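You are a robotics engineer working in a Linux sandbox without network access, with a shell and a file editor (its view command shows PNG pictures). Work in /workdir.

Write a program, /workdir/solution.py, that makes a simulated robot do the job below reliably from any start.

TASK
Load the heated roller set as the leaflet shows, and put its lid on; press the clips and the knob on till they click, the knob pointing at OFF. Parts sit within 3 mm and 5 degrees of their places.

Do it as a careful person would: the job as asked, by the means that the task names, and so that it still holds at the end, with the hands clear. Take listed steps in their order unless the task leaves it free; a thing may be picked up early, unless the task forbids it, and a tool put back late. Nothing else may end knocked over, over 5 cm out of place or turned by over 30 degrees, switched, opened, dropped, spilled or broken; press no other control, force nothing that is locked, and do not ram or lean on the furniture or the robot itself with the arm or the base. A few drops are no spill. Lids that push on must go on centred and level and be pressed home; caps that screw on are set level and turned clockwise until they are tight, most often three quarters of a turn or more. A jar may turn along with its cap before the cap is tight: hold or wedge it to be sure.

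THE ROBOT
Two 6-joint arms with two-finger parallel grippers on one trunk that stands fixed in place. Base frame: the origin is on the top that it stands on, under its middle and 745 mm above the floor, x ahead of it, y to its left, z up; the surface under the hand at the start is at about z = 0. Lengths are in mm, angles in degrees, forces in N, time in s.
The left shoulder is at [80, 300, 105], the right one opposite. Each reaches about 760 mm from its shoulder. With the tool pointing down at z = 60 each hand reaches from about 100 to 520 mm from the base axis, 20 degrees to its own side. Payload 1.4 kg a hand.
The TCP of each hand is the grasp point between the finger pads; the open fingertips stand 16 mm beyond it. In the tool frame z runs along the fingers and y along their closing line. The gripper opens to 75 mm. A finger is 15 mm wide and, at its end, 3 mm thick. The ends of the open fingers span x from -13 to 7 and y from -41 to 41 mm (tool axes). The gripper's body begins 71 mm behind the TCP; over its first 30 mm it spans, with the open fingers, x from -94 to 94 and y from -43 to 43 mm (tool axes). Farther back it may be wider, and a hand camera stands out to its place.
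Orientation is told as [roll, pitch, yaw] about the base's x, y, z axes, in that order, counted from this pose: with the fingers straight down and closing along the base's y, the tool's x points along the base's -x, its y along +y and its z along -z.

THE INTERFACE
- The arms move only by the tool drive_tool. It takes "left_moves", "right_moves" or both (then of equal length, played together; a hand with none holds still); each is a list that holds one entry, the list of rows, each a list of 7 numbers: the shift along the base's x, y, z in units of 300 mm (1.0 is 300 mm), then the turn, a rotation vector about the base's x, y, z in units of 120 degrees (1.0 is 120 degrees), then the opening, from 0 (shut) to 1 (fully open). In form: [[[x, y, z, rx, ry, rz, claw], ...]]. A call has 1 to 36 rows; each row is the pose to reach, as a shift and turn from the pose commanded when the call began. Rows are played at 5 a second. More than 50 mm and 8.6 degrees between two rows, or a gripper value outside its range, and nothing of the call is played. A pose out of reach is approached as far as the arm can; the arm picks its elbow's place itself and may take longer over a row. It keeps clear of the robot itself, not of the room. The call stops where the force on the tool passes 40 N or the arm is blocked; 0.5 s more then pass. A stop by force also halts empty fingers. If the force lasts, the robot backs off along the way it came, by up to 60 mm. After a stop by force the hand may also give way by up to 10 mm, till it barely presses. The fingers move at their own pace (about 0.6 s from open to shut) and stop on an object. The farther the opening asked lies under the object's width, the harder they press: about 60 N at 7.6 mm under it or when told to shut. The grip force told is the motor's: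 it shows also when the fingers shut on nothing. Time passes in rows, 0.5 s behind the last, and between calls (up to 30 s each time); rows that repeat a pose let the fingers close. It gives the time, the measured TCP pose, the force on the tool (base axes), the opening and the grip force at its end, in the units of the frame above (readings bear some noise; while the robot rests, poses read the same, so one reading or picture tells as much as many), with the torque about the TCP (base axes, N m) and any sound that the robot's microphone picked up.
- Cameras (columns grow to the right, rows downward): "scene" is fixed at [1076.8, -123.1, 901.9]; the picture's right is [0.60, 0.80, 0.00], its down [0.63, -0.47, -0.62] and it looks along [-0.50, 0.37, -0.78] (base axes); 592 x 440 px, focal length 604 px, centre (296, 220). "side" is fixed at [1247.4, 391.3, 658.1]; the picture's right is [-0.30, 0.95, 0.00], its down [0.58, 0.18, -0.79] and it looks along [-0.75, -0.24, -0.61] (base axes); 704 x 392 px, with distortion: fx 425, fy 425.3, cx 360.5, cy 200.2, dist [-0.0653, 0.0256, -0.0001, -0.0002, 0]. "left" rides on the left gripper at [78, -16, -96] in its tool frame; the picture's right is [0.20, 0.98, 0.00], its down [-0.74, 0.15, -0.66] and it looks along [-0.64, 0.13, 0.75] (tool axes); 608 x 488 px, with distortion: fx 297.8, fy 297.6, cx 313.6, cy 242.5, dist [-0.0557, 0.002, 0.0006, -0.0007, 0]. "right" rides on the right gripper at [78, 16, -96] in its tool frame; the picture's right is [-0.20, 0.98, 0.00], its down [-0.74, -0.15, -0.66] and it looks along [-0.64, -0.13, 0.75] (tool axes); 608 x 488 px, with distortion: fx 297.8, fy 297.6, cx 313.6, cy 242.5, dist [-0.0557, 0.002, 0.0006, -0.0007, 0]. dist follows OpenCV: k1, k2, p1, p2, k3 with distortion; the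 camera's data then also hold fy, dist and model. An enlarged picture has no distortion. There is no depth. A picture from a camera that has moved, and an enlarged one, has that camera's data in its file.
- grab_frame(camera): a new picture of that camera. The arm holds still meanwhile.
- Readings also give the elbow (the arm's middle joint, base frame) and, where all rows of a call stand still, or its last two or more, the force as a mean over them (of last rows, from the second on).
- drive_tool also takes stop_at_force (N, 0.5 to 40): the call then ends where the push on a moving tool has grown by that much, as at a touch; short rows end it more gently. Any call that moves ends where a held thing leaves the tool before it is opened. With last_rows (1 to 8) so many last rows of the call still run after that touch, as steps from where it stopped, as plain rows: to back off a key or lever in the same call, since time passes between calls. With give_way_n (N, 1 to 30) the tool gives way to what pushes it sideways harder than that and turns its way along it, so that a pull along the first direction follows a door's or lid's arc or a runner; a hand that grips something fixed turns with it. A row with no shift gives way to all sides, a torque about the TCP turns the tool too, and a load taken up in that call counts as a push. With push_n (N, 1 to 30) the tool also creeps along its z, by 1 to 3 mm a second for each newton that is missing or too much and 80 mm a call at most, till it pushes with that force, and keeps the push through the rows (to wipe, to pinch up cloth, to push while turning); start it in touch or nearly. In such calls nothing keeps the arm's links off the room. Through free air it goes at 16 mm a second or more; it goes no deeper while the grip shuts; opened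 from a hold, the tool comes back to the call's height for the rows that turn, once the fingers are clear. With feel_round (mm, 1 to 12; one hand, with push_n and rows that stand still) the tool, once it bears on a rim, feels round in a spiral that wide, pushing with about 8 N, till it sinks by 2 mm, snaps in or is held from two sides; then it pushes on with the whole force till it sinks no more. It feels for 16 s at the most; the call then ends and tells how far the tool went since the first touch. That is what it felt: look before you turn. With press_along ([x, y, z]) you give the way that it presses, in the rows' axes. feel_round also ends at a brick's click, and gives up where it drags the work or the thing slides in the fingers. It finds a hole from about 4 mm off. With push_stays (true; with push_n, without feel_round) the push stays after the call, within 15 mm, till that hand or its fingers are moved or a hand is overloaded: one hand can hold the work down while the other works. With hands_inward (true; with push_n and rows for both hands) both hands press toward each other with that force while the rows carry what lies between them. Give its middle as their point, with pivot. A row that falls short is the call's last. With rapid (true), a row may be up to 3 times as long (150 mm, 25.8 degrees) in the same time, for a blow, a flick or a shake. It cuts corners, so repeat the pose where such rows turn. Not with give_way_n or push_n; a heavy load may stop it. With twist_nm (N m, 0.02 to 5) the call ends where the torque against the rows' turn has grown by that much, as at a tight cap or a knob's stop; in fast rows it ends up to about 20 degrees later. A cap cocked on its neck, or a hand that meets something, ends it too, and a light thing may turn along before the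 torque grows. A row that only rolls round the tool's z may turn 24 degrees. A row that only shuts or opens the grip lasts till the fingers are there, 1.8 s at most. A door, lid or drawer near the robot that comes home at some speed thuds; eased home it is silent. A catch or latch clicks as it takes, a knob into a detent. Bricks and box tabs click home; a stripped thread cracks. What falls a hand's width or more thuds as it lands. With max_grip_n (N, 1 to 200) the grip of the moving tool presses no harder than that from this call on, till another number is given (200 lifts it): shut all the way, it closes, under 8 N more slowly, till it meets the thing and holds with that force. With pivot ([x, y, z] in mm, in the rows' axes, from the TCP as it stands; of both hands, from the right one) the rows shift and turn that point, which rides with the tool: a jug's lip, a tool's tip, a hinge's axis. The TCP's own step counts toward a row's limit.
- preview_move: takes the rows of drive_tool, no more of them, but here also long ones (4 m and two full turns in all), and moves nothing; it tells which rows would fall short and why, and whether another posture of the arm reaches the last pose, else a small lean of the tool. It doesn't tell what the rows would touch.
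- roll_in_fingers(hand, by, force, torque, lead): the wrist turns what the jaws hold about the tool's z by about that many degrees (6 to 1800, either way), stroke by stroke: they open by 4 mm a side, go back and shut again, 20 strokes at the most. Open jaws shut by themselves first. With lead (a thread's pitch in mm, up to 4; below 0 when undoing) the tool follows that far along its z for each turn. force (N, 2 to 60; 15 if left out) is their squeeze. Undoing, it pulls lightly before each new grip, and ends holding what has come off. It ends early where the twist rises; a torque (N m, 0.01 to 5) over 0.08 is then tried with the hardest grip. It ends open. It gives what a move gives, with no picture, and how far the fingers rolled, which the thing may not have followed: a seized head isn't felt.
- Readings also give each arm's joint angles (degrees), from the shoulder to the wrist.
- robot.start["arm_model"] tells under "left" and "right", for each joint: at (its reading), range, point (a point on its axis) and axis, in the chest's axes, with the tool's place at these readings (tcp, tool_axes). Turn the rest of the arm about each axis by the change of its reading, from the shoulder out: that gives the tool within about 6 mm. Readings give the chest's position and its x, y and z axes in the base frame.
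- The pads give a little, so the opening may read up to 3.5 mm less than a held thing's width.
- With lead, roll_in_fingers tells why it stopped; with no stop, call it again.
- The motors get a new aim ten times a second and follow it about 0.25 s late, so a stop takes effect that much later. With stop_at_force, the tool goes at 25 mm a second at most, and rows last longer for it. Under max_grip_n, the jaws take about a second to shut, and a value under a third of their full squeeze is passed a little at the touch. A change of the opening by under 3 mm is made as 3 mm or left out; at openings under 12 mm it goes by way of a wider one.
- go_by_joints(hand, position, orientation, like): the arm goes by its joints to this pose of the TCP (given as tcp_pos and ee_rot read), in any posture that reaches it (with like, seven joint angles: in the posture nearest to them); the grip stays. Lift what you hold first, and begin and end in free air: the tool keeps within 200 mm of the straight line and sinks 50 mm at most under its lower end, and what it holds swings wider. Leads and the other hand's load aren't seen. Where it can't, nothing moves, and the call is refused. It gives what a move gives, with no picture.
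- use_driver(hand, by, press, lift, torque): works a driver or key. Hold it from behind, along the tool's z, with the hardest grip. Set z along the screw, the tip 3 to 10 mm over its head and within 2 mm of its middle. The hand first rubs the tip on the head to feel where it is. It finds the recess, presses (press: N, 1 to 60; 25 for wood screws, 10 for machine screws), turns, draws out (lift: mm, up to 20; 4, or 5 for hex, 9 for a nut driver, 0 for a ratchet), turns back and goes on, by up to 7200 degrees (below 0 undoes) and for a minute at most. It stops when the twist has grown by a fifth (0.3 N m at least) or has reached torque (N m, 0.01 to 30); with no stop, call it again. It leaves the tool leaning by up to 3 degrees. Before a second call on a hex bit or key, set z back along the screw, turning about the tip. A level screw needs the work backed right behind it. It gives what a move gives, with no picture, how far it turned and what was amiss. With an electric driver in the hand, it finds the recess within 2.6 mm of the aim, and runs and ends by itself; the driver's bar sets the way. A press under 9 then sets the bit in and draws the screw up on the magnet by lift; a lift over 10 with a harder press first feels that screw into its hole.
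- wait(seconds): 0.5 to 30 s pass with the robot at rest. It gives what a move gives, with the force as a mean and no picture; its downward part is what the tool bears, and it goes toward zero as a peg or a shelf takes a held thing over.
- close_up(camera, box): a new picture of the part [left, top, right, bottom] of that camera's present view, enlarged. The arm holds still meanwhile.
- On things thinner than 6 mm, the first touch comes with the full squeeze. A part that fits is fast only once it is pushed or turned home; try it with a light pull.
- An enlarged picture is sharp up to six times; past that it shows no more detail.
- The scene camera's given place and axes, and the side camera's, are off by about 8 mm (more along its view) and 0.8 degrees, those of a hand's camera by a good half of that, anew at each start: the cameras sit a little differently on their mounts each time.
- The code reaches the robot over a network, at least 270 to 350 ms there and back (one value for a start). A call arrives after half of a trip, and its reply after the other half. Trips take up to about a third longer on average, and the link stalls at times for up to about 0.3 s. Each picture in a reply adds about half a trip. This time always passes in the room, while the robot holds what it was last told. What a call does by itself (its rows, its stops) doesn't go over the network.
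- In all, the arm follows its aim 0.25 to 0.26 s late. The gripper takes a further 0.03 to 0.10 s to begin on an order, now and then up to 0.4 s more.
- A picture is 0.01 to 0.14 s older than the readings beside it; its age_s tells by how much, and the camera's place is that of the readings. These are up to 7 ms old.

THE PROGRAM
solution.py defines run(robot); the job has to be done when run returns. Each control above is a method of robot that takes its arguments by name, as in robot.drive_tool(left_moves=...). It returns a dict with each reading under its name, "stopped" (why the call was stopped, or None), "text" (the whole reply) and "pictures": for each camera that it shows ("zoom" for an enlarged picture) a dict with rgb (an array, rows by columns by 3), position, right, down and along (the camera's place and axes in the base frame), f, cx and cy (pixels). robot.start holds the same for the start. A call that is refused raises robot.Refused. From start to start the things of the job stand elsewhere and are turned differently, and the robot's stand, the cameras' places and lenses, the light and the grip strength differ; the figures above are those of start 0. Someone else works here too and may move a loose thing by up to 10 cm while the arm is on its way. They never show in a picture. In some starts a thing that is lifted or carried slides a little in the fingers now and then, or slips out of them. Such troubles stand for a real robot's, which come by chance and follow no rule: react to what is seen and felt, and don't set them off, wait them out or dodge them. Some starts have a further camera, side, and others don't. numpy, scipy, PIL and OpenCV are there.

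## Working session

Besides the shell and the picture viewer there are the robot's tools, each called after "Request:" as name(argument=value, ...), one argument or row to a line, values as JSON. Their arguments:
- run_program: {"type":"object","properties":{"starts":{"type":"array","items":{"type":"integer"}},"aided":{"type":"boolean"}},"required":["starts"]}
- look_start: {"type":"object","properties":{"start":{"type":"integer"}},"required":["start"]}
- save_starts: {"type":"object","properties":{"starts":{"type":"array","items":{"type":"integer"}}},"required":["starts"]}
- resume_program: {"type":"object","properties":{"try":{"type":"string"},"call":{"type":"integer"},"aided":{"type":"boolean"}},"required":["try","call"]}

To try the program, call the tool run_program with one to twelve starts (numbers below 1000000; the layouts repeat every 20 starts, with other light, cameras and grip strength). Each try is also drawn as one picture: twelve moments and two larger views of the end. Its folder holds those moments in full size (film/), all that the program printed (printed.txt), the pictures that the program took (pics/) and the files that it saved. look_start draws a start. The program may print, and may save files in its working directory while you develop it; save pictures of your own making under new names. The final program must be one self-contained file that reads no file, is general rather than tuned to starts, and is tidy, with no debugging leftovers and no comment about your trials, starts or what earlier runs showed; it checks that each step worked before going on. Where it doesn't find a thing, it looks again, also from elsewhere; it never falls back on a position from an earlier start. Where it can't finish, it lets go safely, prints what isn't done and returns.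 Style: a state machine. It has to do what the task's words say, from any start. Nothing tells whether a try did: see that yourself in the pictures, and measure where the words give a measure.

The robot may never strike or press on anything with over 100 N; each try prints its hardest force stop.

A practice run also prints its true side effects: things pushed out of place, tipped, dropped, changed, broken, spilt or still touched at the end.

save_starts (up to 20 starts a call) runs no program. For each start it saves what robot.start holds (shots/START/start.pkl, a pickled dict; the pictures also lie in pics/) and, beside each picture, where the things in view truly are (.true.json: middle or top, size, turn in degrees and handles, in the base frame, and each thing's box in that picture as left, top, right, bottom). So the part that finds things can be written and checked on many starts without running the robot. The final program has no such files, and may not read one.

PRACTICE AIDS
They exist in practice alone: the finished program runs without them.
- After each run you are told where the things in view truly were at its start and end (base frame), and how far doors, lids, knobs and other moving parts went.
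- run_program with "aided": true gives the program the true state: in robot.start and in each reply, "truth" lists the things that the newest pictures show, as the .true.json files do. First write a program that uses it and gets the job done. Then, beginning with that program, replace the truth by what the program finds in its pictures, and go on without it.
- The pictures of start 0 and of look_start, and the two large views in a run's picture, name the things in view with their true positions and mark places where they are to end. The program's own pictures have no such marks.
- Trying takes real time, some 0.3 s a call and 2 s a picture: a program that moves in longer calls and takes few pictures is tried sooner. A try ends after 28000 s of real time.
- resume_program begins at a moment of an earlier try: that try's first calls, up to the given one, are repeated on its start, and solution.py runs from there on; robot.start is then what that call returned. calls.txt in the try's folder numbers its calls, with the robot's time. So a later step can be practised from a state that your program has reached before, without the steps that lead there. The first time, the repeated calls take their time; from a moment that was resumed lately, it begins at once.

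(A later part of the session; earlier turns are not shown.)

```bash
cd /workdir && cat src/p4_things.py src/p5_calibration.py
```

```text
MAT = 9.0


class Pose:
    """A place and axes, or a batch of them."""

    def __init__(self, place=0 * Z, axes=np.eye(3)):
        self.place, self.axes = np.array(place, float), np.array(axes, float)

    def local(self, points):
        return (points - self.place) @ self.axes

    def world(self, points):
        return self.place + (self.axes @ np.asarray(points, float)[..., None])[..., 0]

    def __matmul__(self, other):
        return Pose(self.world(other.place), self.axes @ other.axes)

    def __add__(self, shift):
        return Pose(self.place + shift, self.axes)

    def inverse(self):
        return Pose(-self.place @ self.axes, self.axes.T)

    def move_to(self, pose):
        self.place, self.axes = pose.place.copy(), pose.axes.copy()


class Thing(Pose):
    """A rigid thing: its pose, its solids and the edges by which it is seen."""

    def __init__(self, solids):
        super().__init__()
        self.solids = np.array(solids)
        self.carrier = self.hold = None

    def edges(self, eye):
        """The edges seen from an eye, all in the thing's own axes."""
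        raise NotImplementedError

    def attach(self, carrier):
        """From now on the thing moves with the carrier, or with nothing."""
        self.carrier, self.hold = carrier, carrier and carrier.inverse() @ self

    def world_edges(self, view):
        edges = self.edges(self.local(view.place))
        edges[:, :9] = (edges[:, :9].reshape(-1, 3, 3) @ self.axes.T).reshape(-1, 9)
        edges[:, :3] += self.place
        return edges

    def seen_edges(self, view, things):
        edges = self.world_edges(view)
        return edges[self.in_sight(edges[:, :3], view, things)]

    def in_sight(self, points, view, things):
        seen = view.shows(points) if len(points) else np.zeros(0, bool)
        for other in things:
            if other is not self and seen.any():
                seen[seen] = ~shaded(other.local(points[seen]), other.local(view.place),
                                     other.solids, 0.8)
        return seen

    def distances(self, points):
        return distances(self.local(points), self.solids)

    @cached_property
    def bounds(self):
        """The lowest and the highest corner of a box round the solids."""
        middles, halves = self.solids[:, :3], self.solids[:, 3:6]
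        return np.array([(middles - halves).min(0), (middles + halves).max(0)])

    @cached_property
    def skin(self):
        """Points spread over the solids' surfaces."""
        points = []
        for solid in self.solids:
            counts = np.clip(solid[3:6] // 6 + 2, 3, 9).astype(int)
            grid = np.array(list(product(*(np.linspace(-1, 1, count) for count in counts))))
            grid = grid[abs(grid).max(1) == 1]
            if solid[6]:
                grid[:, :2] /= np.maximum(norm(grid[:, :2]), 1)[:, None]
            points.append(solid[:3] + grid * solid[3:6])
        return np.vstack(points)


class Heater(Thing):
    """Its origin is on the table under its middle; x runs from the rail to the far posts."""

    DECK, POST_TOP = 51.2, 96.0
    POSTS = np.array([[[-40 + 52 * i, 52 * (size - 1), 51.2] for i in range(4)]
                      for size in range(3)])
    POST_RADII, RING_RADII = (8, 6.5, 5), (19.9, 17, 13.9)
    SLOTS = np.array([[-118, y, 51.2] for y in (-72, -38, -4, 30)])
    SPINDLE = np.array([-118, 72, 51.4])

    def __init__(self):
        super().__init__(
            [box((-155, 155), (-95, 95), (MAT, 51)), cylinder(*self.SPINDLE[:2], 3, (51, 63)),
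             box((-120.5, -115.5), (-89, 47), (51, 69))]
            + [box((-126, -110), (y - 3.5, y + 3.5), (51, 72)) for y in range(-89, 48, 34)]
            + [box((x - 1.5, x + 1.5), (-87, 87), (51, 56)) for x in (-71, 147)]
            + [box((-72, 148), (y - 1.5, y + 1.5), (51, 56)) for y in (-85, 85)]
            + [cylinder(x, y, self.POST_RADII[size], (51, self.POST_TOP - 1))
               for size in range(3) for x, y, _ in self.POSTS[size]])

    def edges(self, eye):
        edges = [circle(self.SPINDLE, 8.3, 16, DARK)]
        for size, row in enumerate(self.POSTS):
            radius = self.POST_RADII[size]
            for post in row:
                edges += [circle(post, self.RING_RADII[size], 24, size),
                          flanks(post + 8 * Z, radius, 33, 4, ANY, eye)]
        edges = np.vstack(edges)
        near = norm(eye - edges[:, :3]) < min(450, 5 * (eye[2] - self.DECK))
        return edges[near & ~shaded(edges[:, :3], eye, self.solids, -0.5)]


class Part(Thing):
    """A loose thing that goes on the heater; its origin is the middle of its foot."""

    colour = DARK
    SYMMETRY, TWIST = 360, 0.8
    RESTING = np.array([5, 5, 1, 0.4, 0.4, 10])

    def stands_out(self, edges, view, things):
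        """Which edges are in sight and not seen against a part of the same colour."""
        seen = self.in_sight(edges[:, :3], view, things)
        beyond = edges[:, :3] + 2 * (edges[:, :3] - view.place)
        for other in things:
            if other is not self and isinstance(other, Part) and other.colour == self.colour:
                seen &= ~shaded(other.local(edges[:, :3]), other.local(beyond), other.solids, 1.5)
        return seen

    def fit(self, view, things, spread=RESTING, frame=np.eye(3), reach=5.0):
        """Moves the part to where its edges show, if they do.

        The spread tells how far it may be off along and about the frame's axes.
        Gives the share of the edges in sight that fit, and the share that is in sight.
        """
        before, middle = Pose(self.place, self.axes), self.world(self.bounds.mean(0))
        basis = np.kron(np.eye(2), frame) * spread
        scale = view.focal / max((middle - view.place) @ view.axes[:, 2], 40)
        state, fitting, in_sight = np.zeros(6), 0, 0
        for limit in np.maximum(reach * scale * np.array([1, 0.5, 0.25, 0]), 2.5):
            edges = self.world_edges(view)
            seen = self.stands_out(edges, view, things)
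            fitting, in_sight = 0, seen.mean()
            if seen.sum() < 12:
                break
            normals, found, strong = view.measure(edges[seen], limit)
            if strong.sum() < 8:
                break
            own_points = self.local(edges[seen][strong, :3])
            for _ in range(3):
                points = self.world(own_points)
                miss, gradient = view.misses(points, normals[strong], found[strong])
                rows = twist_rows(points - middle, gradient) @ basis
                weighted = rows.T * edge_weights(miss, gradient, limit)
                state = np.linalg.solve(np.eye(6) + weighted @ rows,
                                        weighted @ (rows @ state - miss))
                shift, swing = np.split(basis @ state, 2)
                self.place = middle + shift + spin(swing) @ (before.place - middle)
                self.axes = spin(swing) @ before.axes
            fitting = (abs(miss) < 0.7 + 0.4 * norm(gradient)).sum() / seen.sum()
        if fitting < 0.55 or state @ state > 25:
            self.move_to(before)
            return min(fitting, 0.5), in_sight
        return fitting, in_sight

    def hunt(self, view, middle, half, cell, step):
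        """Sets the part on its best-showing pose in a square of places; gives its score."""
        span = np.arange(-half, half + 0.01, cell)
        shifts = np.array(list(product(span, span, [0])))
        best = (-1, None)
        for heading in range(0, self.SYMMETRY, step):
            self.move_to(Pose(middle, turn(2, heading)))
            scores = view.votes(self.world_edges(view), shifts, 0.8 * cell)
            if scores.max() > best[0]:
                best = (scores.max(), self + shifts[scores.argmax()])
        self.move_to(best[1])
        return best[0]


class Roller(Part):
    SYMMETRY = 10
    HEIGHT = 62.0
    GRASP, LEANS, SPINS = np.array([0, 0, 52]), range(20, 73, 4), range(0, 360, 10)
    RELEASE, DEEPEST, SHALLOWEST = 10, 4, 30

    def __init__(self, size):
        self.colour, self.radius = size, 16.5 - 3 * size
        self.width = 2 * self.radius
        self.name = ("large", "medium", "small")[size] + " roller"
        super().__init__([cylinder(0, 0, self.radius, (0, self.HEIGHT))])

    def edges(self, eye):
        top = self.HEIGHT * Z
        edges = [rim(top, self.radius, 24, self.colour, eye, 1),
                 rim(0 * Z, self.radius, 24, self.colour, eye, -1),
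                 flanks(9 * Z, self.radius - 1.2, 42, 9, self.colour, eye)]
        if eye[2] - self.HEIGHT > 0.35 * norm(eye[:2]):
            edges.append(circle(top, 3.1, 8, BRIGHT))
        return np.vstack(edges)


class Clip(Part):
    """Its jaws face each other along x; the slot between them runs along y."""

    name, width = "clip", 24.0
    SYMMETRY = 180
    GRASP, LEANS, SPINS = np.array([-4, 0, 33]), range(16, 61, 4), (0, 180)
    RELEASE, DEEPEST, SHALLOWEST = 3, 6, 12
    PROFILE = [(10.4, 0), (10.4, 9), (8.5, 17), (8.25, 36),
               (-8.25, 36), (-8.5, 17), (-10.4, 9), (-10.4, 0)]

    def __init__(self):
        super().__init__([box((-10, 10), (-12, 12), (0, 14)), box((-8.4, 8.4), (-12, 12), (14, 36))])

    def edges(self, eye):
        return prism(self.PROFILE, 12, 2.5, DARK, eye)


class Knob(Part):
    """Its pointer lies along x."""

    name, width = "knob", 26.5
    HEIGHT, RADIUS, TWIST = 18.0, 13.2, 4
    GRASP, LEANS, SPINS = np.array([-2, 0, 21]), (12, 16), range(0, 360, 10)
    RELEASE, DEEPEST, SHALLOWEST = 8, 4, 4

    def __init__(self):
        super().__init__([cylinder(0, 0, self.RADIUS, (0, self.HEIGHT))])

    def edges(self, eye):
        top = self.HEIGHT * Z
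        return np.vstack(
            [rim(top, self.RADIUS, 28, DARK, eye, 1), rim(0 * Z, self.RADIUS, 28, DARK, eye, -1),
             flanks(Z, self.RADIUS, 16, 4, DARK, eye),
             segment(top + [1.3, -1, 0], top + [1.3, 1, 0], -X, 2, BRIGHT)]
            + [segment(top + [2, 1.2 * side, 0], top + [12, 1.2 * side, 0], side * Y, 8, BRIGHT)
               for side in (-1, 1)])


class Calibration:
    """A Kalman filter for how the true hand, its camera and the heater lie to the readings.

    Each joint is off by a constant, bends under its load and has play. The camera sits
    askew on its mount, the stand sags, and a small rest of error drifts as the arm travels.
    """

    OFFSET, FLEX, PLAY, MOUNT, DRIFT = (slice(k, k + 6) for k in range(0, 30, 6))
    STAND, HEATER = slice(30, 33), slice(33, 36)
    PLAY_TORQUE = np.repeat([0.5, 0.2], 3)
    DRIFT_SIZE = np.repeat([0.45, 0.07], 3)

    def __init__(self, kin, start, heater):
        self.kin, self.heater = kin, heater
        model, picture = start["arm_model"]["left"], start["pictures"]["left"]
        tool_axes = np.array(model["tool_axes"])
        self.mount_place = tool_axes @ (picture["position"] - np.array(start["left_tcp_pos"]))
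        self.mount_axes = tool_axes @ self.camera_axes(picture)
        self.x = np.r_[np.zeros(6), 0.03, 0.04, 0.025, 0.23, 0.3, 0.15,
                       0.24, 0.03, 0, 0.15, 0.16, 0.15, np.zeros(12), 0.1, -0.6, -3, 0, 0, 0]
        self.cov = np.diag(np.r_[0.1, 0.5, 0.6, 2.2, 2.2, 2.2, 0.03, 0.02, 0.02, 0.06, 0.12, 0.05,
                                 np.full(6, 0.06), 4, 4, 4, 0.4, 0.4, 0.4, self.DRIFT_SIZE,
                                 0.3, 0.4, 3, 50, 50, 5] ** 2)
        self.last_q = None

    @staticmethod
    def camera_axes(picture):
        return np.array([picture["right"], picture["down"], picture["along"]], float).T

    def reported_tool(self, picture):
        """The tool pose that the robot read when it took a picture."""
        axes = self.camera_axes(picture) @ self.mount_axes.T
        return np.array(picture["position"]) - axes @ self.mount_place, axes

    def joint_error(self, load):
        return (self.x[self.OFFSET] + self.x[self.FLEX] * load
                + self.x[self.PLAY] * np.tanh(load / self.PLAY_TORQUE))

    def stand(self):
        """The turn and shift from the arm's own frame to the world."""
        lean_x, lean_y, height = self.x[self.STAND]
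        axes = spin([lean_x, lean_y, 0])
        return axes, self.kin.base - axes @ self.kin.base + height * Z

    def tool(self, q, load=None):
        """The true tool pose at joint readings; without a load the arm is taken as at ease."""
        load = self.kin.weight(q) if load is None else load
        place, axes = self.kin.pose(q + self.joint_error(load))
        lean, shift = self.stand()
        drift = self.x[self.DRIFT]
        return Pose(place @ lean.T + shift + drift[:3], spin(drift[3:]) @ lean @ axes)

    def solve(self, pose):
        """The joint readings for true tool poses, and by how much each is out of reach."""
        lean, shift = self.stand()
        drift = self.x[self.DRIFT]
        true, short = self.kin.solve((pose.place - shift - drift[:3]) @ lean,
                                     (spin(drift[3:]) @ lean).T @ pose.axes, margin=7)
        q = true - self.joint_error(self.kin.weight(true))
        kept = np.clip(q, *(self.kin.limits + [2, -2]).T)
        return kept, short + abs(q - kept).max(-1)

    def place_view(self, view):
        view.tool = self.tool(view.q, view.load)
        mount = self.x[self.MOUNT]
        view.place = view.tool.world(self.mount_place + mount[:3])
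        view.axes = view.tool.axes @ spin(mount[3:]) @ self.mount_axes
        x, y, heading = self.x[self.HEATER]
        self.heater.place, self.heater.axes = np.array([x, y, 0]), turn(2, heading)

    def travel(self, q):
        """Lets the drift fade and renew itself with the way gone since the last picture."""
        if self.last_q is not None:
            keep = np.ones(len(self.x))
            keep[self.DRIFT] = np.exp(-0.1 - norm(q - self.last_q) / 15)
            self.x, self.cov = self.x * keep, self.cov * np.outer(keep, keep)
            self.cov[self.DRIFT, self.DRIFT] += np.diag((1 - keep[self.DRIFT] ** 2)
                                                        * self.DRIFT_SIZE ** 2)
        self.doubt_heater(0.1)
        self.last_q = q

    def doubt_heater(self, mm):
        self.cov[self.HEATER, self.HEATER] += np.diag([1, 1, 0.1]) * mm ** 2

    def motion(self, view):
        """How the state moves the camera against the heater: its shift, then its turn."""
        def about(axis, point):
            return np.r_[np.radians(np.cross(axis, view.place - point)), axis]

        joints = self.kin.jacobian(view.q + self.joint_error(view.load), view.place)
        rest = [*np.eye(6)[:3], *(about(axis, view.tool.place) for axis in (X, Y, Z)),
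                about(X, self.kin.base), about(Y, self.kin.base), np.eye(6)[2],
                *-np.eye(6)[:2], -about(Z, self.heater.place)]
        return np.hstack([joints, joints * view.load, joints * np.tanh(view.load / self.PLAY_TORQUE),
                          np.kron(np.eye(2), view.tool.axes), np.transpose(rest)])

    def update(self, view, things, start=None, widest=12):
        """Fits the state to the heater's edges; tells whether they fit."""
        before, doubt = self.x.copy(), np.linalg.inv(self.cov)
        self.x = before.copy() if start is None else start.copy()
        self.place_view(view)
        cov, fitting = self.cov, 0
        for limit in (widest, 6, 3, 2):
            edges = self.heater.seen_edges(view, things)
            edges = edges[(edges[:, 9] != ANY) | (limit < 4)]
            if len(edges) < 20:
                break
            normals, found, strong = view.measure(edges, limit)
            if strong.sum() < 15:
                break
            own_points = self.heater.local(edges[strong, :3])
            for _ in range(3):
                points = self.heater.world(own_points)
                miss, gradient = view.misses(points, normals[strong], found[strong])
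                rows = -twist_rows(points - view.place, gradient) @ self.motion(view)
                weighted = rows.T * edge_weights(miss, gradient, limit)
                cov = np.linalg.inv(doubt + weighted @ rows)
                self.x = before + cov @ weighted @ (rows @ (self.x - before) - miss)
                self.place_view(view)
            fitting = (abs(miss) < 1 + 0.2 * norm(gradient)).sum() / len(edges) * (limit == 2)
        change = self.x - before
        view.report = (len(edges), round(fitting, 2), round(change @ doubt @ change, 1))
        if fitting < 0.5 or change @ doubt @ change > 40:
            self.x = before
            self.place_view(view)
            return False
        self.cov = cov
        return True


def twist_rows(levers, gradient):
    """How edge distances change as their points shift, and turn about the levers' origin."""
    return np.c_[gradient, np.radians(np.cross(levers, gradient))]


def edge_weights(miss, gradient, reach):
    """Robust weights of edge distances; many samples of one edge count as fewer."""
    noise = np.hypot(max(0.4, reach / 5), 0.15 * norm(gradient))
    return 1 / (noise ** 2 + miss ** 2) / max(1, len(miss) / 80)


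def find_heater(view):
    """The heater's rough pose (x, y, heading) from its coloured rings, and how well it fits."""
    cell, half = 4.0, 90
    span = np.arange(-half, half + 1) * cell
    middle = view.place + 200 * view.axes[:, 2] * [1, 1, 0]
    grid = np.dstack([*np.meshgrid(middle[0] + span, middle[1] + span, indexing="ij"),
                      np.full((len(span),) * 2, Heater.DECK)])
    seen = view.sample(view.colours * view.free[..., None], view.pixels(grid))
    rings = cv2.blur(seen, (7, 7)) - cv2.blur(seen, (15, 15))
    margin, best = 45, (0, None)
    rings = np.pad(rings, [(margin, margin), (margin, margin), (0, 0)])
    middle_post = Heater.POSTS.mean((0, 1))
    for scale in (0.88, 1, 1.14):
        for heading in range(-180, 180, 5):
            offsets = (Heater.POSTS - middle_post) @ turn(2, heading).T * scale / cell
            score = sum(rings[i:i + len(span), j:j + len(span), size] for size in range(3)
                        for i, j, _ in margin + np.round(offsets[size]).astype(int)) / 12
            if score.max() > best[0]:
                spot = grid.reshape(-1, 3)[score.argmax()] - turn(2, heading) @ middle_post
                best = (score.max(), np.r_[spot[:2], heading])
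    return best


def align_rings(calibration, view, things):
    """A state near the present one at which the rings' colours fall on the rings."""
    heater, marks, sizes, signs = calibration.heater, [], [], []
    for size, row in enumerate(Heater.POSTS):
        for post in row:
            for step, sign in ((-4, 1), (4, -0.7)):
                marks.append(circle(post, Heater.RING_RADII[size] + step, 10, size)[:, :3])
                sizes += [size] * 10
                signs += [sign] * 10
    marks = np.vstack(marks)
    seen = ~shaded(marks, heater.local(view.place), heater.solids, -0.5)
    marks = heater.world(marks)
    seen &= heater.in_sight(marks, view, things)
    if seen.sum() < 30:
        return None
    levers, sizes, signs = marks[seen] - view.place, np.array(sizes)[seen], np.array(signs)[seen]
    motion = calibration.motion(view)
    spread = motion @ calibration.cov @ motion.T
    root = np.linalg.cholesky(spread)
    colours = cv2.GaussianBlur(view.colours * view.free[..., None], (0, 0), 2)
    random, mean, cov = np.random.default_rng(0), np.zeros(6), np.eye(6)
    for count in (900, 500, 300, 200, 200, 200, 200, 200):
        draws = random.multivariate_normal(mean, cov, count)
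        twists = (draws @ root.T)[:, None]
        moved = view.place + levers - twists[..., :3] - np.cross(np.radians(twists[..., 3:]), levers)
        values = view.sample(colours, view.pixels(moved))[:, np.arange(len(sizes)), sizes]
        kept = draws[np.argsort(0.5 * (draws ** 2).sum(1) - values @ signs)[:20]]
        mean, cov = kept.mean(0), 1.3 * np.cov(kept.T) + 0.001 * np.eye(6)
    return calibration.x + calibration.cov @ motion.T @ np.linalg.solve(spread, root @ mean)
```

```bash
cd /workdir && cat src/p6_pilot.py
```

```text
class Hand(Pose):
    """The gripper's shape in tool axes, and its true pose."""

    # Sections through a finger: z, least x, greatest x, thickness.
    FINGER = np.array([[16, -5, 5, 3], [11, -9, 6, 4], [6, -13, 6.5, 5.2], [-4, -22, 8, 7.7],
                       [-15, -31, 9.5, 10.5], [-28, -41, 11, 14], [-42, -52, 13, 17.5],
                       [-62, -90, 16, 23]])
    LENS, CAMERA = np.array([-0.64, 0.13, 0.75]), np.array([86, -17.5, -105])

    def finger(self, opening, side):
        return np.array([[[x, side * (opening / 2 + y), z] for y in (0, thickness)
                          for x in np.linspace(least, most, 4)]
                         for z, least, most, thickness in self.FINGER])

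    def outlines(self, opening):
        """Convex bodies that hide the scene from the hand's camera."""
        fingers = [self.finger(opening, side) for side in (-1, 1)]
        body = np.array(list(product((-90, 18), (-62, 62), (-60, -90))))
        pieces = [finger[span] for finger in fingers for span in (slice(0, 4), slice(3, 8))]
        return [self.world(piece.reshape(-1, 3)) for piece in pieces + [body]]

    def spheres(self, opening):
        """Middles, radii, and how much a millimetre of room counts at each."""
        fingers = np.concatenate([self.finger(opening, side) for side in (-1, 1)], 1)
        body = product(np.linspace(-90, 12, 5), np.linspace(-40, 40, 5), (-70, -100))
        cube = np.array(list(product((-11, 0, 11), repeat=3))) @ turn(1, -40).T
        stalk = np.linspace([-5, 0, -125], self.CAMERA, 7)
        groups = [(fingers[:5].reshape(-1, 3), 0, 4), (fingers[5:].reshape(-1, 3), 0, 1),
                  (list(body), 4, 1), (self.CAMERA + cube, 4, 1), (stalk, 7, 1),
                  ([[-44, 0, -125]], 32, 1), ([[-44, 0, -166]], 44, 1)]
        return np.array([[*middle, radius, worth] for middles, radius, worth in groups
                         for middle in middles])


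class Pilot:
    """Moves the hand among the things in true poses, and looks at them."""

    ROOM_WANTED = 15.0
    JOINT_SETS = np.array(list(product((0, 1), repeat=6)))

    def __init__(self, robot):
        self.robot, self.arm, self.hand, self.heater = robot, Arm(robot), Hand(), Heater()
        self.kin = self.arm.kin
        self.calibration = Calibration(self.kin, robot.start, self.heater)
        self.bench = Thing([box((-500, 1500), (-900, 900), (-100, MAT)),
                            cylinder(*self.kin.base[:2], 62, (0, 150)), cylinder(0, 0, 55, (0, 900))])
        self.leaflet = Thing([box((-185, 260), (-400, -120), (0, 110)),
                              box((-185, 260), (-400, -160), (110, 350))])
        self.leaflet.attach(self.heater)
        self.things = []
        self.sync()

    @property
    def held(self):
        return [thing for thing in self.things if thing.carrier is self.hand]

    def sync(self):
        """Brings the hand and all that is carried up to date."""
        self.hand.move_to(self.calibration.tool(self.arm.q, self.arm.load()))
        for thing in self.things + [self.leaflet]:
            if thing.carrier:
                thing.move_to(thing.carrier @ thing.hold)

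    def picture(self):
        frame = self.robot.start["pictures"]["left"]["rgb"].shape
        picture = self.robot.close_up(camera="left", box=[0, 0, frame[1], frame[0]])["pictures"]["zoom"]
        self.arm.q = self.arm.sharpen(self.arm.q, *self.calibration.reported_tool(picture), 0.05)
        view = View(picture, self.arm.q, self.arm.load(), self.arm.width)
        self.calibration.travel(view.q)
        self.place_view(view)
        return view

    def place_view(self, view):
        self.calibration.place_view(view)
        self.sync()
        view.mask(self.hand.outlines(view.width))

    def look(self):
        """Takes a picture and, where it shows the heater, corrects the calibration by it."""
        view, calibration = self.picture(), self.calibration
        view.heater_due = len(self.heater.seen_edges(view, self.things)) > 70
        view.heater_seen = calibration.update(view, self.things, widest=8)
        if view.heater_due and not view.heater_seen:
            cov = calibration.cov.copy()
            calibration.doubt_heater(4)
            start = align_rings(calibration, view, self.things)
            view.heater_seen = calibration.update(view, self.things, start)
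            if not view.heater_seen:
                calibration.cov = cov
        self.place_view(view)
        return view

    def shape(self, q, opening, loaded):
        """The spheres of the hand, the forearm and, if loaded, what is held, at joint angles."""
        spheres = self.hand.spheres(opening)
        for thing in self.held if loaded else []:
            skin = thing.hold.world(thing.skin)
            spheres = np.vstack([spheres, np.c_[skin, np.tile([0, 1.5], (len(skin), 1))]])
        tool = self.calibration.tool(q)
        middles = tool.place[:, None] + spheres[:, :3] @ np.swapaxes(tool.axes, 1, 2)
        joints = self.kin.chain(q)[0]
        forearm = np.linspace(joints[:, 3], joints[:, 2], 4, axis=1)
        return (np.concatenate([middles, forearm], 1), np.r_[spheres[:, 3], 44, 36, 36, 45],
                np.r_[spheres[:, 4], 1, 1, 1, 1])

    def room(self, q, opening=None, loaded=True, skip=()):
        """How far the hand keeps from everything at each row of joint angles, 30 at the most."""
        middles, radii, worth = self.shape(q, self.arm.width if opening is None else opening, loaded)
        shoulder, elbow = np.moveaxis(self.kin.chain(q)[0][:, None, 1:3], 2, 0)
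        along = ((middles - shoulder) * (elbow - shoulder)).sum(-1) / self.kin.links[0] ** 2
        gaps = norm(middles - shoulder - np.clip(along, 0, 1)[..., None] * (elbow - shoulder)) - 35
        gaps[:, -4:] = 80
        for thing in [self.bench, self.leaflet] + self.things:
            if thing.carrier is not self.hand and thing not in skip:
                local = thing.local(middles)
                outside = np.maximum(thing.bounds[0] - local, local - thing.bounds[1]).max(-1)
                near = outside < radii + 30 / worth
                gaps[near] = np.minimum(gaps[near], distances(local[near], thing.solids))
        return np.minimum(((gaps - radii) * worth).min(1), 30)

    def ease(self, q):
        """How comfortable postures are: nothing for a straight wrist and a bent elbow."""
        return -(0.05 * abs(q[..., 4] - 90) + 0.03 * abs(q[..., 5])
                 + 0.5 * np.maximum(0, 48 - q[..., 2]))

    def rate(self, poses, rise, opening, skip=()):
        """Scores poses that the hand comes down to from a rise above; below 0 is no good."""
        (low, short), (high, high_short) = (self.calibration.solve(poses + up * Z) for up in (0, rise))
        fine = (np.maximum(short, high_short) < 0.1) & (np.minimum(low, high)[..., 2] > 34)
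        scores = np.full(fine.shape, -100.0)
        if fine.any():
            room = np.minimum(*(self.room(q[fine], opening, False, skip) for q in (low, high)))
            comfort = np.minimum(self.ease(low[fine]), self.ease(high[fine]))
            scores[fine] = np.where(room > 4, np.minimum(room, 22) + 30 + comfort, room - 5)
        return scores

    def drive(self, rows, push=0 * Z, learn=False):
        stopped = self.arm.follow(rows, push, learn)
        self.sync()
        if stopped:
            raise Interrupted(f"the arm was stopped: {stopped}")

    def raised(self, q, level):
        """A path straight up from q, till the hand and what it holds are above a level."""
        middles, radii, _ = self.shape(q[None], self.arm.width, True)
        rise = max(0, level - (middles[0, :, 2] - radii).min())
        return self.calibration.solve(self.calibration.tool(q) + np.linspace(0, rise, 8)[:, None] * Z)[0]

    def is_clear(self, path):
        """Whether a path has the room wanted, or gains it quickly from its ends."""
        room = self.room(path)
        gone = np.r_[0, np.cumsum(norm(np.diff(self.kin.pose(path)[0], axis=0)))]
        wanted = np.minimum(np.minimum(room[0] + 0.4 * gone, room[-1] + 0.4 * (gone[-1] - gone)),
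                            self.ROOM_WANTED)
        return (room > wanted - 1).all()

    def travel(self, goal):
        """Goes to joint angles: up as far as needed, across, and down."""
        if not self.arm.aim_known:
            self.drive(self.arm.paced(self.raised(self.arm.q, 135), 20))
            self.arm.anchor(self.arm.q)
        home = self.calibration.solve(Pose(self.kin.base + [310, -70, 250], hand_axes(-13, 35)))[0]
        for by_home, level in product((0, 1), (0, 65, 95, 135, 175)):
            up, down = self.raised(self.arm.q, level), self.raised(goal, level)[::-1]
            stops = [up[-1]] + [home] * by_home + [down[0]]
            across = np.vstack([np.linspace(a, b, int(abs(b - a).max() / 3) + 3)
                                for a, b in zip(stops, stops[1:])])
            upright = all(self.room(leg).min() > min(self.room(leg[[end]])[0], 5) - 2
                          for leg, end in ((up, 0), (down, -1)))
            if upright and self.is_clear(across):
                rows = [self.arm.paced(leg, speed, ease=True)
                        for leg, speed in ((up, 25), (across, 40), (down, 22))
                        if abs(leg[-1] - leg[0]).max() > 0.3]
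                return self.drive(np.vstack(rows + [goal]), learn=not self.arm.payload)
        raise Interrupted("there is no clear way")

    def go(self, pose):
        self.travel(self.calibration.solve(pose)[0])

    def slide(self, pose, speed=12, push=0 * Z):
        """Goes straight to a pose."""
        now, shares = self.calibration.tool(self.arm.q), np.linspace(0, 1, 8)[:, None]
        swings = Rotation.from_rotvec(shares * spin_of(pose.axes @ now.axes.T), degrees=True)
        line = Pose(now.place + shares * (pose.place - now.place), swings.as_matrix() @ now.axes)
        self.drive(self.arm.paced(self.calibration.solve(line)[0], speed, ease=True), push)

    def settle(self, pose, point=0 * Z, within=0.6, tries=5):
        """Brings a point on the tool to its place for a pose, by as few joints as will do."""
        care = np.array([1, 1, 0.35, 0.35, 0.35, 0.35])

        def miss(now):
            return care * np.r_[pose.world(point) - now.world(point), spin_of(pose.axes @ now.axes.T)]

        for _ in range(tries):
            if norm(miss(self.hand)[:3]) < within:
                return
            now = self.calibration.tool(self.arm.q)
            true = self.arm.q + self.calibration.joint_error(self.kin.weight(self.arm.q))
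            moves = (care[:, None] * self.kin.jacobian(true, now.world(point))) * self.JOINT_SETS[:, None]
            back = np.swapaxes(moves, 1, 2)
            steps = np.linalg.solve(back @ moves + 0.1 * np.eye(6), back @ miss(now)[:, None])
            scatter = norm(norm(back) * self.arm.SCATTER)
            costs = (norm(miss(now) - (moves @ steps)[..., 0]) ** 2 + 0.3 * scatter ** 2
                     + 0.1 * norm(steps[..., 0]) ** 2)
            self.drive([self.arm.q + steps[costs[1:].argmin() + 1, :, 0]], learn=tries > 1)

    def grip(self, opening, force=200):
        self.arm.grip(opening, force)
        self.sync()

    def look_at(self, target, heading, lean, distance=230):
        """Looks at a point, as nearly from a heading, lean and distance as reach and room allow."""
        changes = np.array(list(product(range(-60, 61, 15), range(-24, 41, 8), (-40, 0, 40, 90))))
        axes = hand_axes(heading + changes[:, 0], lean + changes[:, 1])
        sight = turn(1, 20) @ self.hand.LENS
        spots = self.calibration.mount_place + (distance + changes[:, 2:]) * sight
        q, short = self.calibration.solve(Pose(target - (axes @ spots[..., None])[..., 0], axes))
        order = [i for i in np.argsort(norm(changes / [20, 8, 45])) if short[i] < 0.1]
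        for first in range(0, len(order), 30):
            batch = q[order[first:first + 30]]
            roomy = batch[self.room(batch) > 22]
            if len(roomy):
                self.travel(roomy[0])
                break
        return self.look()
```

```bash
cd /workdir && cat src/p7_task.py
```

```text
class Job:
    """One part to be put on its seat, which is given in the heater's axes."""

    def __init__(self, make, seat, entry):
        self.make, self.seat, self.entry = make, Pose(seat), entry
        self.name = make().name
        self.failures = 0


class Loader:
    """The state machine. Each state is a method that returns the next one."""

    HOVER = 38.0
    MAX_FAILURES = 6

    def __init__(self, robot):
        self.pilot = Pilot(robot)
        self.arm, self.hand, self.heater = self.pilot.arm, self.pilot.hand, self.pilot.heater
        self.things = self.pilot.things
        self.jobs = (
            [Job(partial(Roller, size), post, 45) for size in range(3)
             for post in Heater.POSTS[size][::-1]]
            + [Job(Clip, slot, 21) for slot in Heater.SLOTS] + [Job(Knob, Heater.SPINDLE, 12)])
        self.part = self.grasp_pose = self.put_pose = None
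        self.searches = 0

    @property
    def job(self):
        return self.jobs[0]

    def run(self, state=None):
        state = state or self.find_heater
        while state:
            try:
                state = state()
            except Interrupted as trouble:
                state = self.count(trouble)

    def count(self, trouble):
        print(f"{self.job.name}: {trouble}")
        self.job.failures += 1
        return self.recover if self.job.failures < self.MAX_FAILURES else None

    def loose(self, name=None):
        return [thing for thing in self.things if isinstance(thing, Part) and not thing.carrier
                and name in (None, thing.name)]

    # Finding things

    def find_heater(self):
        pilot, calibration = self.pilot, self.pilot.calibration
        if self.heater in self.things:
            self.things.remove(self.heater)
        for heading, reach in ((-20, 400), (-20, 340), (5, 400), (-45, 400), (-20, 460)):
            place = pilot.kin.base + turn(2, heading) @ [reach, 0, 190]
            q = calibration.solve(Pose(place, hand_axes(heading, 22)))[0]
            if self.arm.aim_known:
                pilot.drive(self.arm.paced(np.linspace(self.arm.q, q, 10), 35, ease=True))
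            else:
                self.arm.anchor(q)
            view = pilot.picture()
            score, rough = find_heater(view)
            if score > 0.15:
                calibration.x[calibration.HEATER] = rough
                calibration.doubt_heater(30)
                pilot.place_view(view)
                if calibration.update(view, [], align_rings(calibration, view, [])):
                    self.things.append(self.heater)
                    pilot.sync()
                    return self.calibrate
        raise Interrupted("the heater is not to be seen")

    def calibrate(self):
        """Looks at the posts from all sides, which shows how hand and camera truly lie."""
        seen = 0
        for x, heading, lean, distance in ((20, -40, 20, 260), (0, -85, 15, 240), (60, -30, 45, 280),
                                           (90, -10, 55, 230), (0, 10, 25, 250), (-30, 40, 15, 230),
                                           (-70, -10, 5, 230)):
            target = self.heater.world([x, 0, Heater.DECK])
            seen += self.pilot.look_at(target, heading, lean, distance).heater_seen
        if seen < 4:
            raise Interrupted("the heater's rings were not seen well enough")
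        return self.search

    def search(self):
        """Looks over the bench till it has seen all the parts that are still to go on."""
        spots = [(480, 280, -70, 10), (630, 280, -55, 30), (320, 240, -70, 0), (240, 240, -90, 0),
                 (240, 110, -90, 0), (330, 110, -70, 0), (450, 40, -40, 20), (680, 240, -10, 45)]
        swing = (0, 35, -30)[self.searches % 3]
        self.searches += 1
        for x, y, heading, lean in spots:
            view = self.pilot.look_at(np.array([x, y, 30]), heading + swing, lean + abs(swing) / 3)
            self.review(view)
            for job in {job.name: job for job in self.missing()}.values():
                self.discover(view, job.make)
            if not self.missing():
                break
        if not self.loose(self.job.name):
            raise Interrupted("none was found")
        return self.choose

    def missing(self):
        return [job for job in self.jobs
                if len(self.loose(job.name)) < sum(other.name == job.name for other in self.jobs)]

    def discover(self, view, make):
        """Adds the parts of one kind that a view shows standing on the bench."""
        probe, found = make(), []
        tiles = np.array(list(product(range(120, 821, 40), range(-40, 381, 40), [MAT])))
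        tiles = tiles[view.shows(tiles + probe.bounds.mean(0)) & (norm(tiles - view.place) < 400)]
        for tile in tiles:
            if probe.hunt(view, tile, 20, 4, probe.SYMMETRY if isinstance(probe, Knob) else 30) > 0.2:
                found.append((probe.hunt(view, probe.place, 4.5, 1.5, 12), probe + 0))
        for _, pose in sorted(found, key=lambda item: -item[0]):
            part = make()
            part.move_to(pose)
            if all(thing.distances(part.world(part.skin)).min() > -3 for thing in self.things):
                fitting, in_sight = part.fit(view, self.things, reach=3)
                if fitting > 0.7 and in_sight > 0.6:
                    self.things.append(part)

    def locate(self, view, part):
        """Fits a part that rests on the bench; tells whether it is there, or None if hidden."""
        before = part + 0
        if part.axes[2, 2] > 0.9:
            part.move_to(Pose(part.place * [1, 1, 0] + MAT * Z, turn(2, bearing(part.axes[:, 0]))))
        fitting, in_sight = part.fit(view, self.things)
        if fitting > 0.55 and in_sight > 0.35:
            return True
        part.move_to(before)
        return False if in_sight > 0.7 and fitting < 0.35 else None

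    def review(self, view):
        """Forgets the loose parts that are no longer where they were; tells whether all are."""
        gone = [part for part in self.loose()
                if norm(part.place - view.place) < 330 and self.locate(view, part) is False]
        for part in gone:
            self.things.remove(part)
        return not gone

    # Fetching a part

    def choose(self):
        """Picks the part and the grasp that leave most room where it lies and where it goes."""
        if not self.jobs:
            return None
        job, best = self.job, 0
        if not self.loose(job.name):
            return self.search
        probe = job.make()
        leans, spins = np.meshgrid(probe.LEANS, probe.SPINS, indexing="ij")
        grasps = Pose(turn(2, spins) @ probe.GRASP, hand_axes(spins, leans))
        seat = self.heater @ job.seat + probe.SHALLOWEST * Z
        putting = self.pilot.rate(seat @ grasps, job.entry + 14 - probe.SHALLOWEST, probe.width + probe.RELEASE)
        alike = (spins[0][:, None] - spins[0]) % probe.SYMMETRY == 0
        putting = np.where(alike, putting[:, None], -100).max(-1)
        usable = putting > 0
        grasps = Pose(grasps.place[usable], grasps.axes[usable])
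        for part in self.loose(job.name):
            taking = self.pilot.rate(part @ grasps, self.HOVER, part.width + 16)
            eyes = (part @ grasps + 15 * Z).world(self.pilot.calibration.mount_place)
            aims = eyes * 0 + part.world(part.bounds.mean(0))
            hidden = np.any([shaded(other.local(aims), other.local(eyes), other.solids, 6)
                             for other in self.things if other is not part], 0)
            scores = (taking > 0) * (60 + taking + putting[usable] - 0.35 * leans[usable] - 10 * hidden)
            if scores.size and scores.max() > best:
                best, self.part = scores.max(), part
                self.grasp_pose = Pose(grasps.place[scores.argmax()], grasps.axes[scores.argmax()])
        if not best:
            raise Interrupted("none is within reach")
        return self.approach

    def approach(self):
        pilot, part = self.pilot, self.part
        self.arm.opening = part.width + 16
        for rise in (self.HOVER, 0):
            target = part @ self.grasp_pose + rise * Z
            pilot.go(target) if rise else pilot.slide(target)
            view = pilot.look()
            if not self.review(view) or rise and not self.locate(view, part):
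                if part in self.things:
                    self.things.remove(part)
                raise Interrupted("things are not where they were")
        return self.grasp

    def grasp(self):
        pilot, part = self.pilot, self.part
        pilot.settle(part @ self.grasp_pose, within=1.2, tries=3)
        pilot.grip(0)
        if abs(self.arm.width - part.width + 1.5) > 4.5:
            raise Interrupted("the fingers did not close on it")
        part.move_to(self.hand @ self.grasp_pose.inverse())
        part.attach(self.hand)
        pilot.slide(self.hand + 25 * Z)
        return self.carry

    def check_hold(self, view):
        """Measures how the part lies between the fingers."""
        part = self.part
        if self.arm.width > part.width - 7:
            for spread, reach in (([2.5, 1, 2.5, 0.7, 2, part.TWIST], 4), ([6, 1.5, 6, 1, 10, part.TWIST], 10)):
                if part.fit(view, self.things, np.array(spread), self.hand.axes, reach)[0] > 0.55:
                    return part.attach(self.hand)
        raise Interrupted("it is not between the fingers as it should be")

    # Putting it on

    def tool_for(self, height, spin_by):
        """The tool pose that holds the part upright at a height over its seat."""
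        return (self.heater @ self.job.seat @ Pose(height * Z, turn(2, spin_by))
                @ self.part.hold.inverse())

    def carry(self):
        pilot, part, job = self.pilot, self.part, self.job
        spins = np.arange(0, 360, part.SYMMETRY)
        scores = pilot.rate(self.tool_for(part.SHALLOWEST, spins), job.entry + 9 - part.SHALLOWEST,
                            part.width + part.RELEASE)
        if scores.max() < 0:
            raise Interrupted("it cannot be put on as it is held")
        self.spin = spins[scores.argmax()]
        over = self.tool_for(job.entry + 25, self.spin)
        back = over.axes[:, 2] * [1, 1, 0]
        pilot.go(over + -100 * back * norm(back))
        view = pilot.look()
        self.check_hold(view)
        if not view.heater_seen and not pilot.look_at(self.heater.world([0, 0, 50]), -20, 25).heater_seen:
            raise Interrupted("the heater is not where it was")
        return self.align

    def align(self):
        pilot, part, job = self.pilot, self.part, self.job
        pilot.go(self.tool_for(job.entry + 9, self.spin))
        self.check_hold(pilot.look())
        pilot.settle(self.tool_for(job.entry + 3.5, self.spin), part.hold.place)
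        return self.insert

    def insert(self):
        pilot, part, job = self.pilot, self.part, self.job
        self.arm.clicked = False
        heights = np.arange(part.DEEPEST, part.SHALLOWEST + 1, 2.0)
        poses = self.tool_for(0, self.spin) + heights[:, None] * Z
        roomy = pilot.rate(poses, 0, part.width + part.RELEASE) > 0
        height = heights[roomy][0] if roomy.any() else part.SHALLOWEST
        pilot.settle(self.tool_for(job.entry - 5, self.spin), part.hold.place, tries=1)
        pilot.slide(self.tool_for(height, self.spin), speed=8)
        pilot.calibration.doubt_heater(0.3)
        off = (self.heater @ job.seat).local(part.place)
        print('inserted', off, height)
        if norm(off[:2]) > 4 or off[2] > job.entry - 5:
            raise Interrupted("it did not go on")
        if isinstance(part, Knob):
            self.push_home(self.tool_for(0, self.spin))
        return self.release

    def push_home(self, pose):
        """Presses toward a pose, harder and harder, till it clicks."""
        q = self.pilot.calibration.solve(pose)[0]
        for force in (6, 12, 18, 24, 30, 36):
            if self.arm.clicked or self.hand.place[2] < pose.place[2] - 5:
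                break
            self.pilot.drive([q], -force * Z)
            print('pushed', force, self.arm.force, pose.local(self.hand.place), self.arm.clicked)
        self.pilot.drive([self.arm.q])

    def release(self):
        pilot, part, job = self.pilot, self.part, self.job
        pilot.grip(self.arm.width + part.RELEASE + 1.5)
        part.move_to(self.heater @ job.seat)
        part.attach(self.heater)
        pilot.drive(self.arm.paced(pilot.raised(self.arm.q, part.place[2] + part.bounds[1, 2] + 15), 12))
        return self.press if isinstance(part, Clip) and not self.arm.clicked else self.verify

    def press(self):
        pilot, part = self.pilot, self.part
        axes = self.heater.axes @ hand_axes(0, 11)
        tip = 16 * Z
        top = (self.heater @ self.job.seat).world([0, 0, part.bounds[1, 2] - 3])
        pose = Pose(top - axes @ tip, axes)
        self.arm.opening = 6
        pilot.go(pose + 20 * Z)
        view = pilot.look()
        print('loose', part.fit(view, self.things, np.array([1.5, 1.5, 4, 1.5, 1.5, 3])), (self.heater @ self.job.seat).local(part.place))
        pilot.settle(pose + 14 * Z, tip, within=0.8)
        pilot.slide(pose, speed=6)
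        self.push_home(pose)
        pilot.slide(pose + 25 * Z)
        return self.verify

    def verify(self):
        pilot, part, job = self.pilot, self.part, self.job
        seat = self.heater @ job.seat
        view = pilot.look_at(part.world(part.bounds.mean(0)), bearing(self.hand.axes[:, 2]), 30, 170)
        fitting, in_sight = part.fit(view, self.things, np.array([1.5, 1.5, 4, 1.5, 1.5, 3]))
        print("verify", job.name, fitting, in_sight, (self.heater @ job.seat).local(part.place))
        self.jobs.pop(0)
        return self.choose

    def recover(self):
        return None


def run(robot):
    Loader(robot).run()
```

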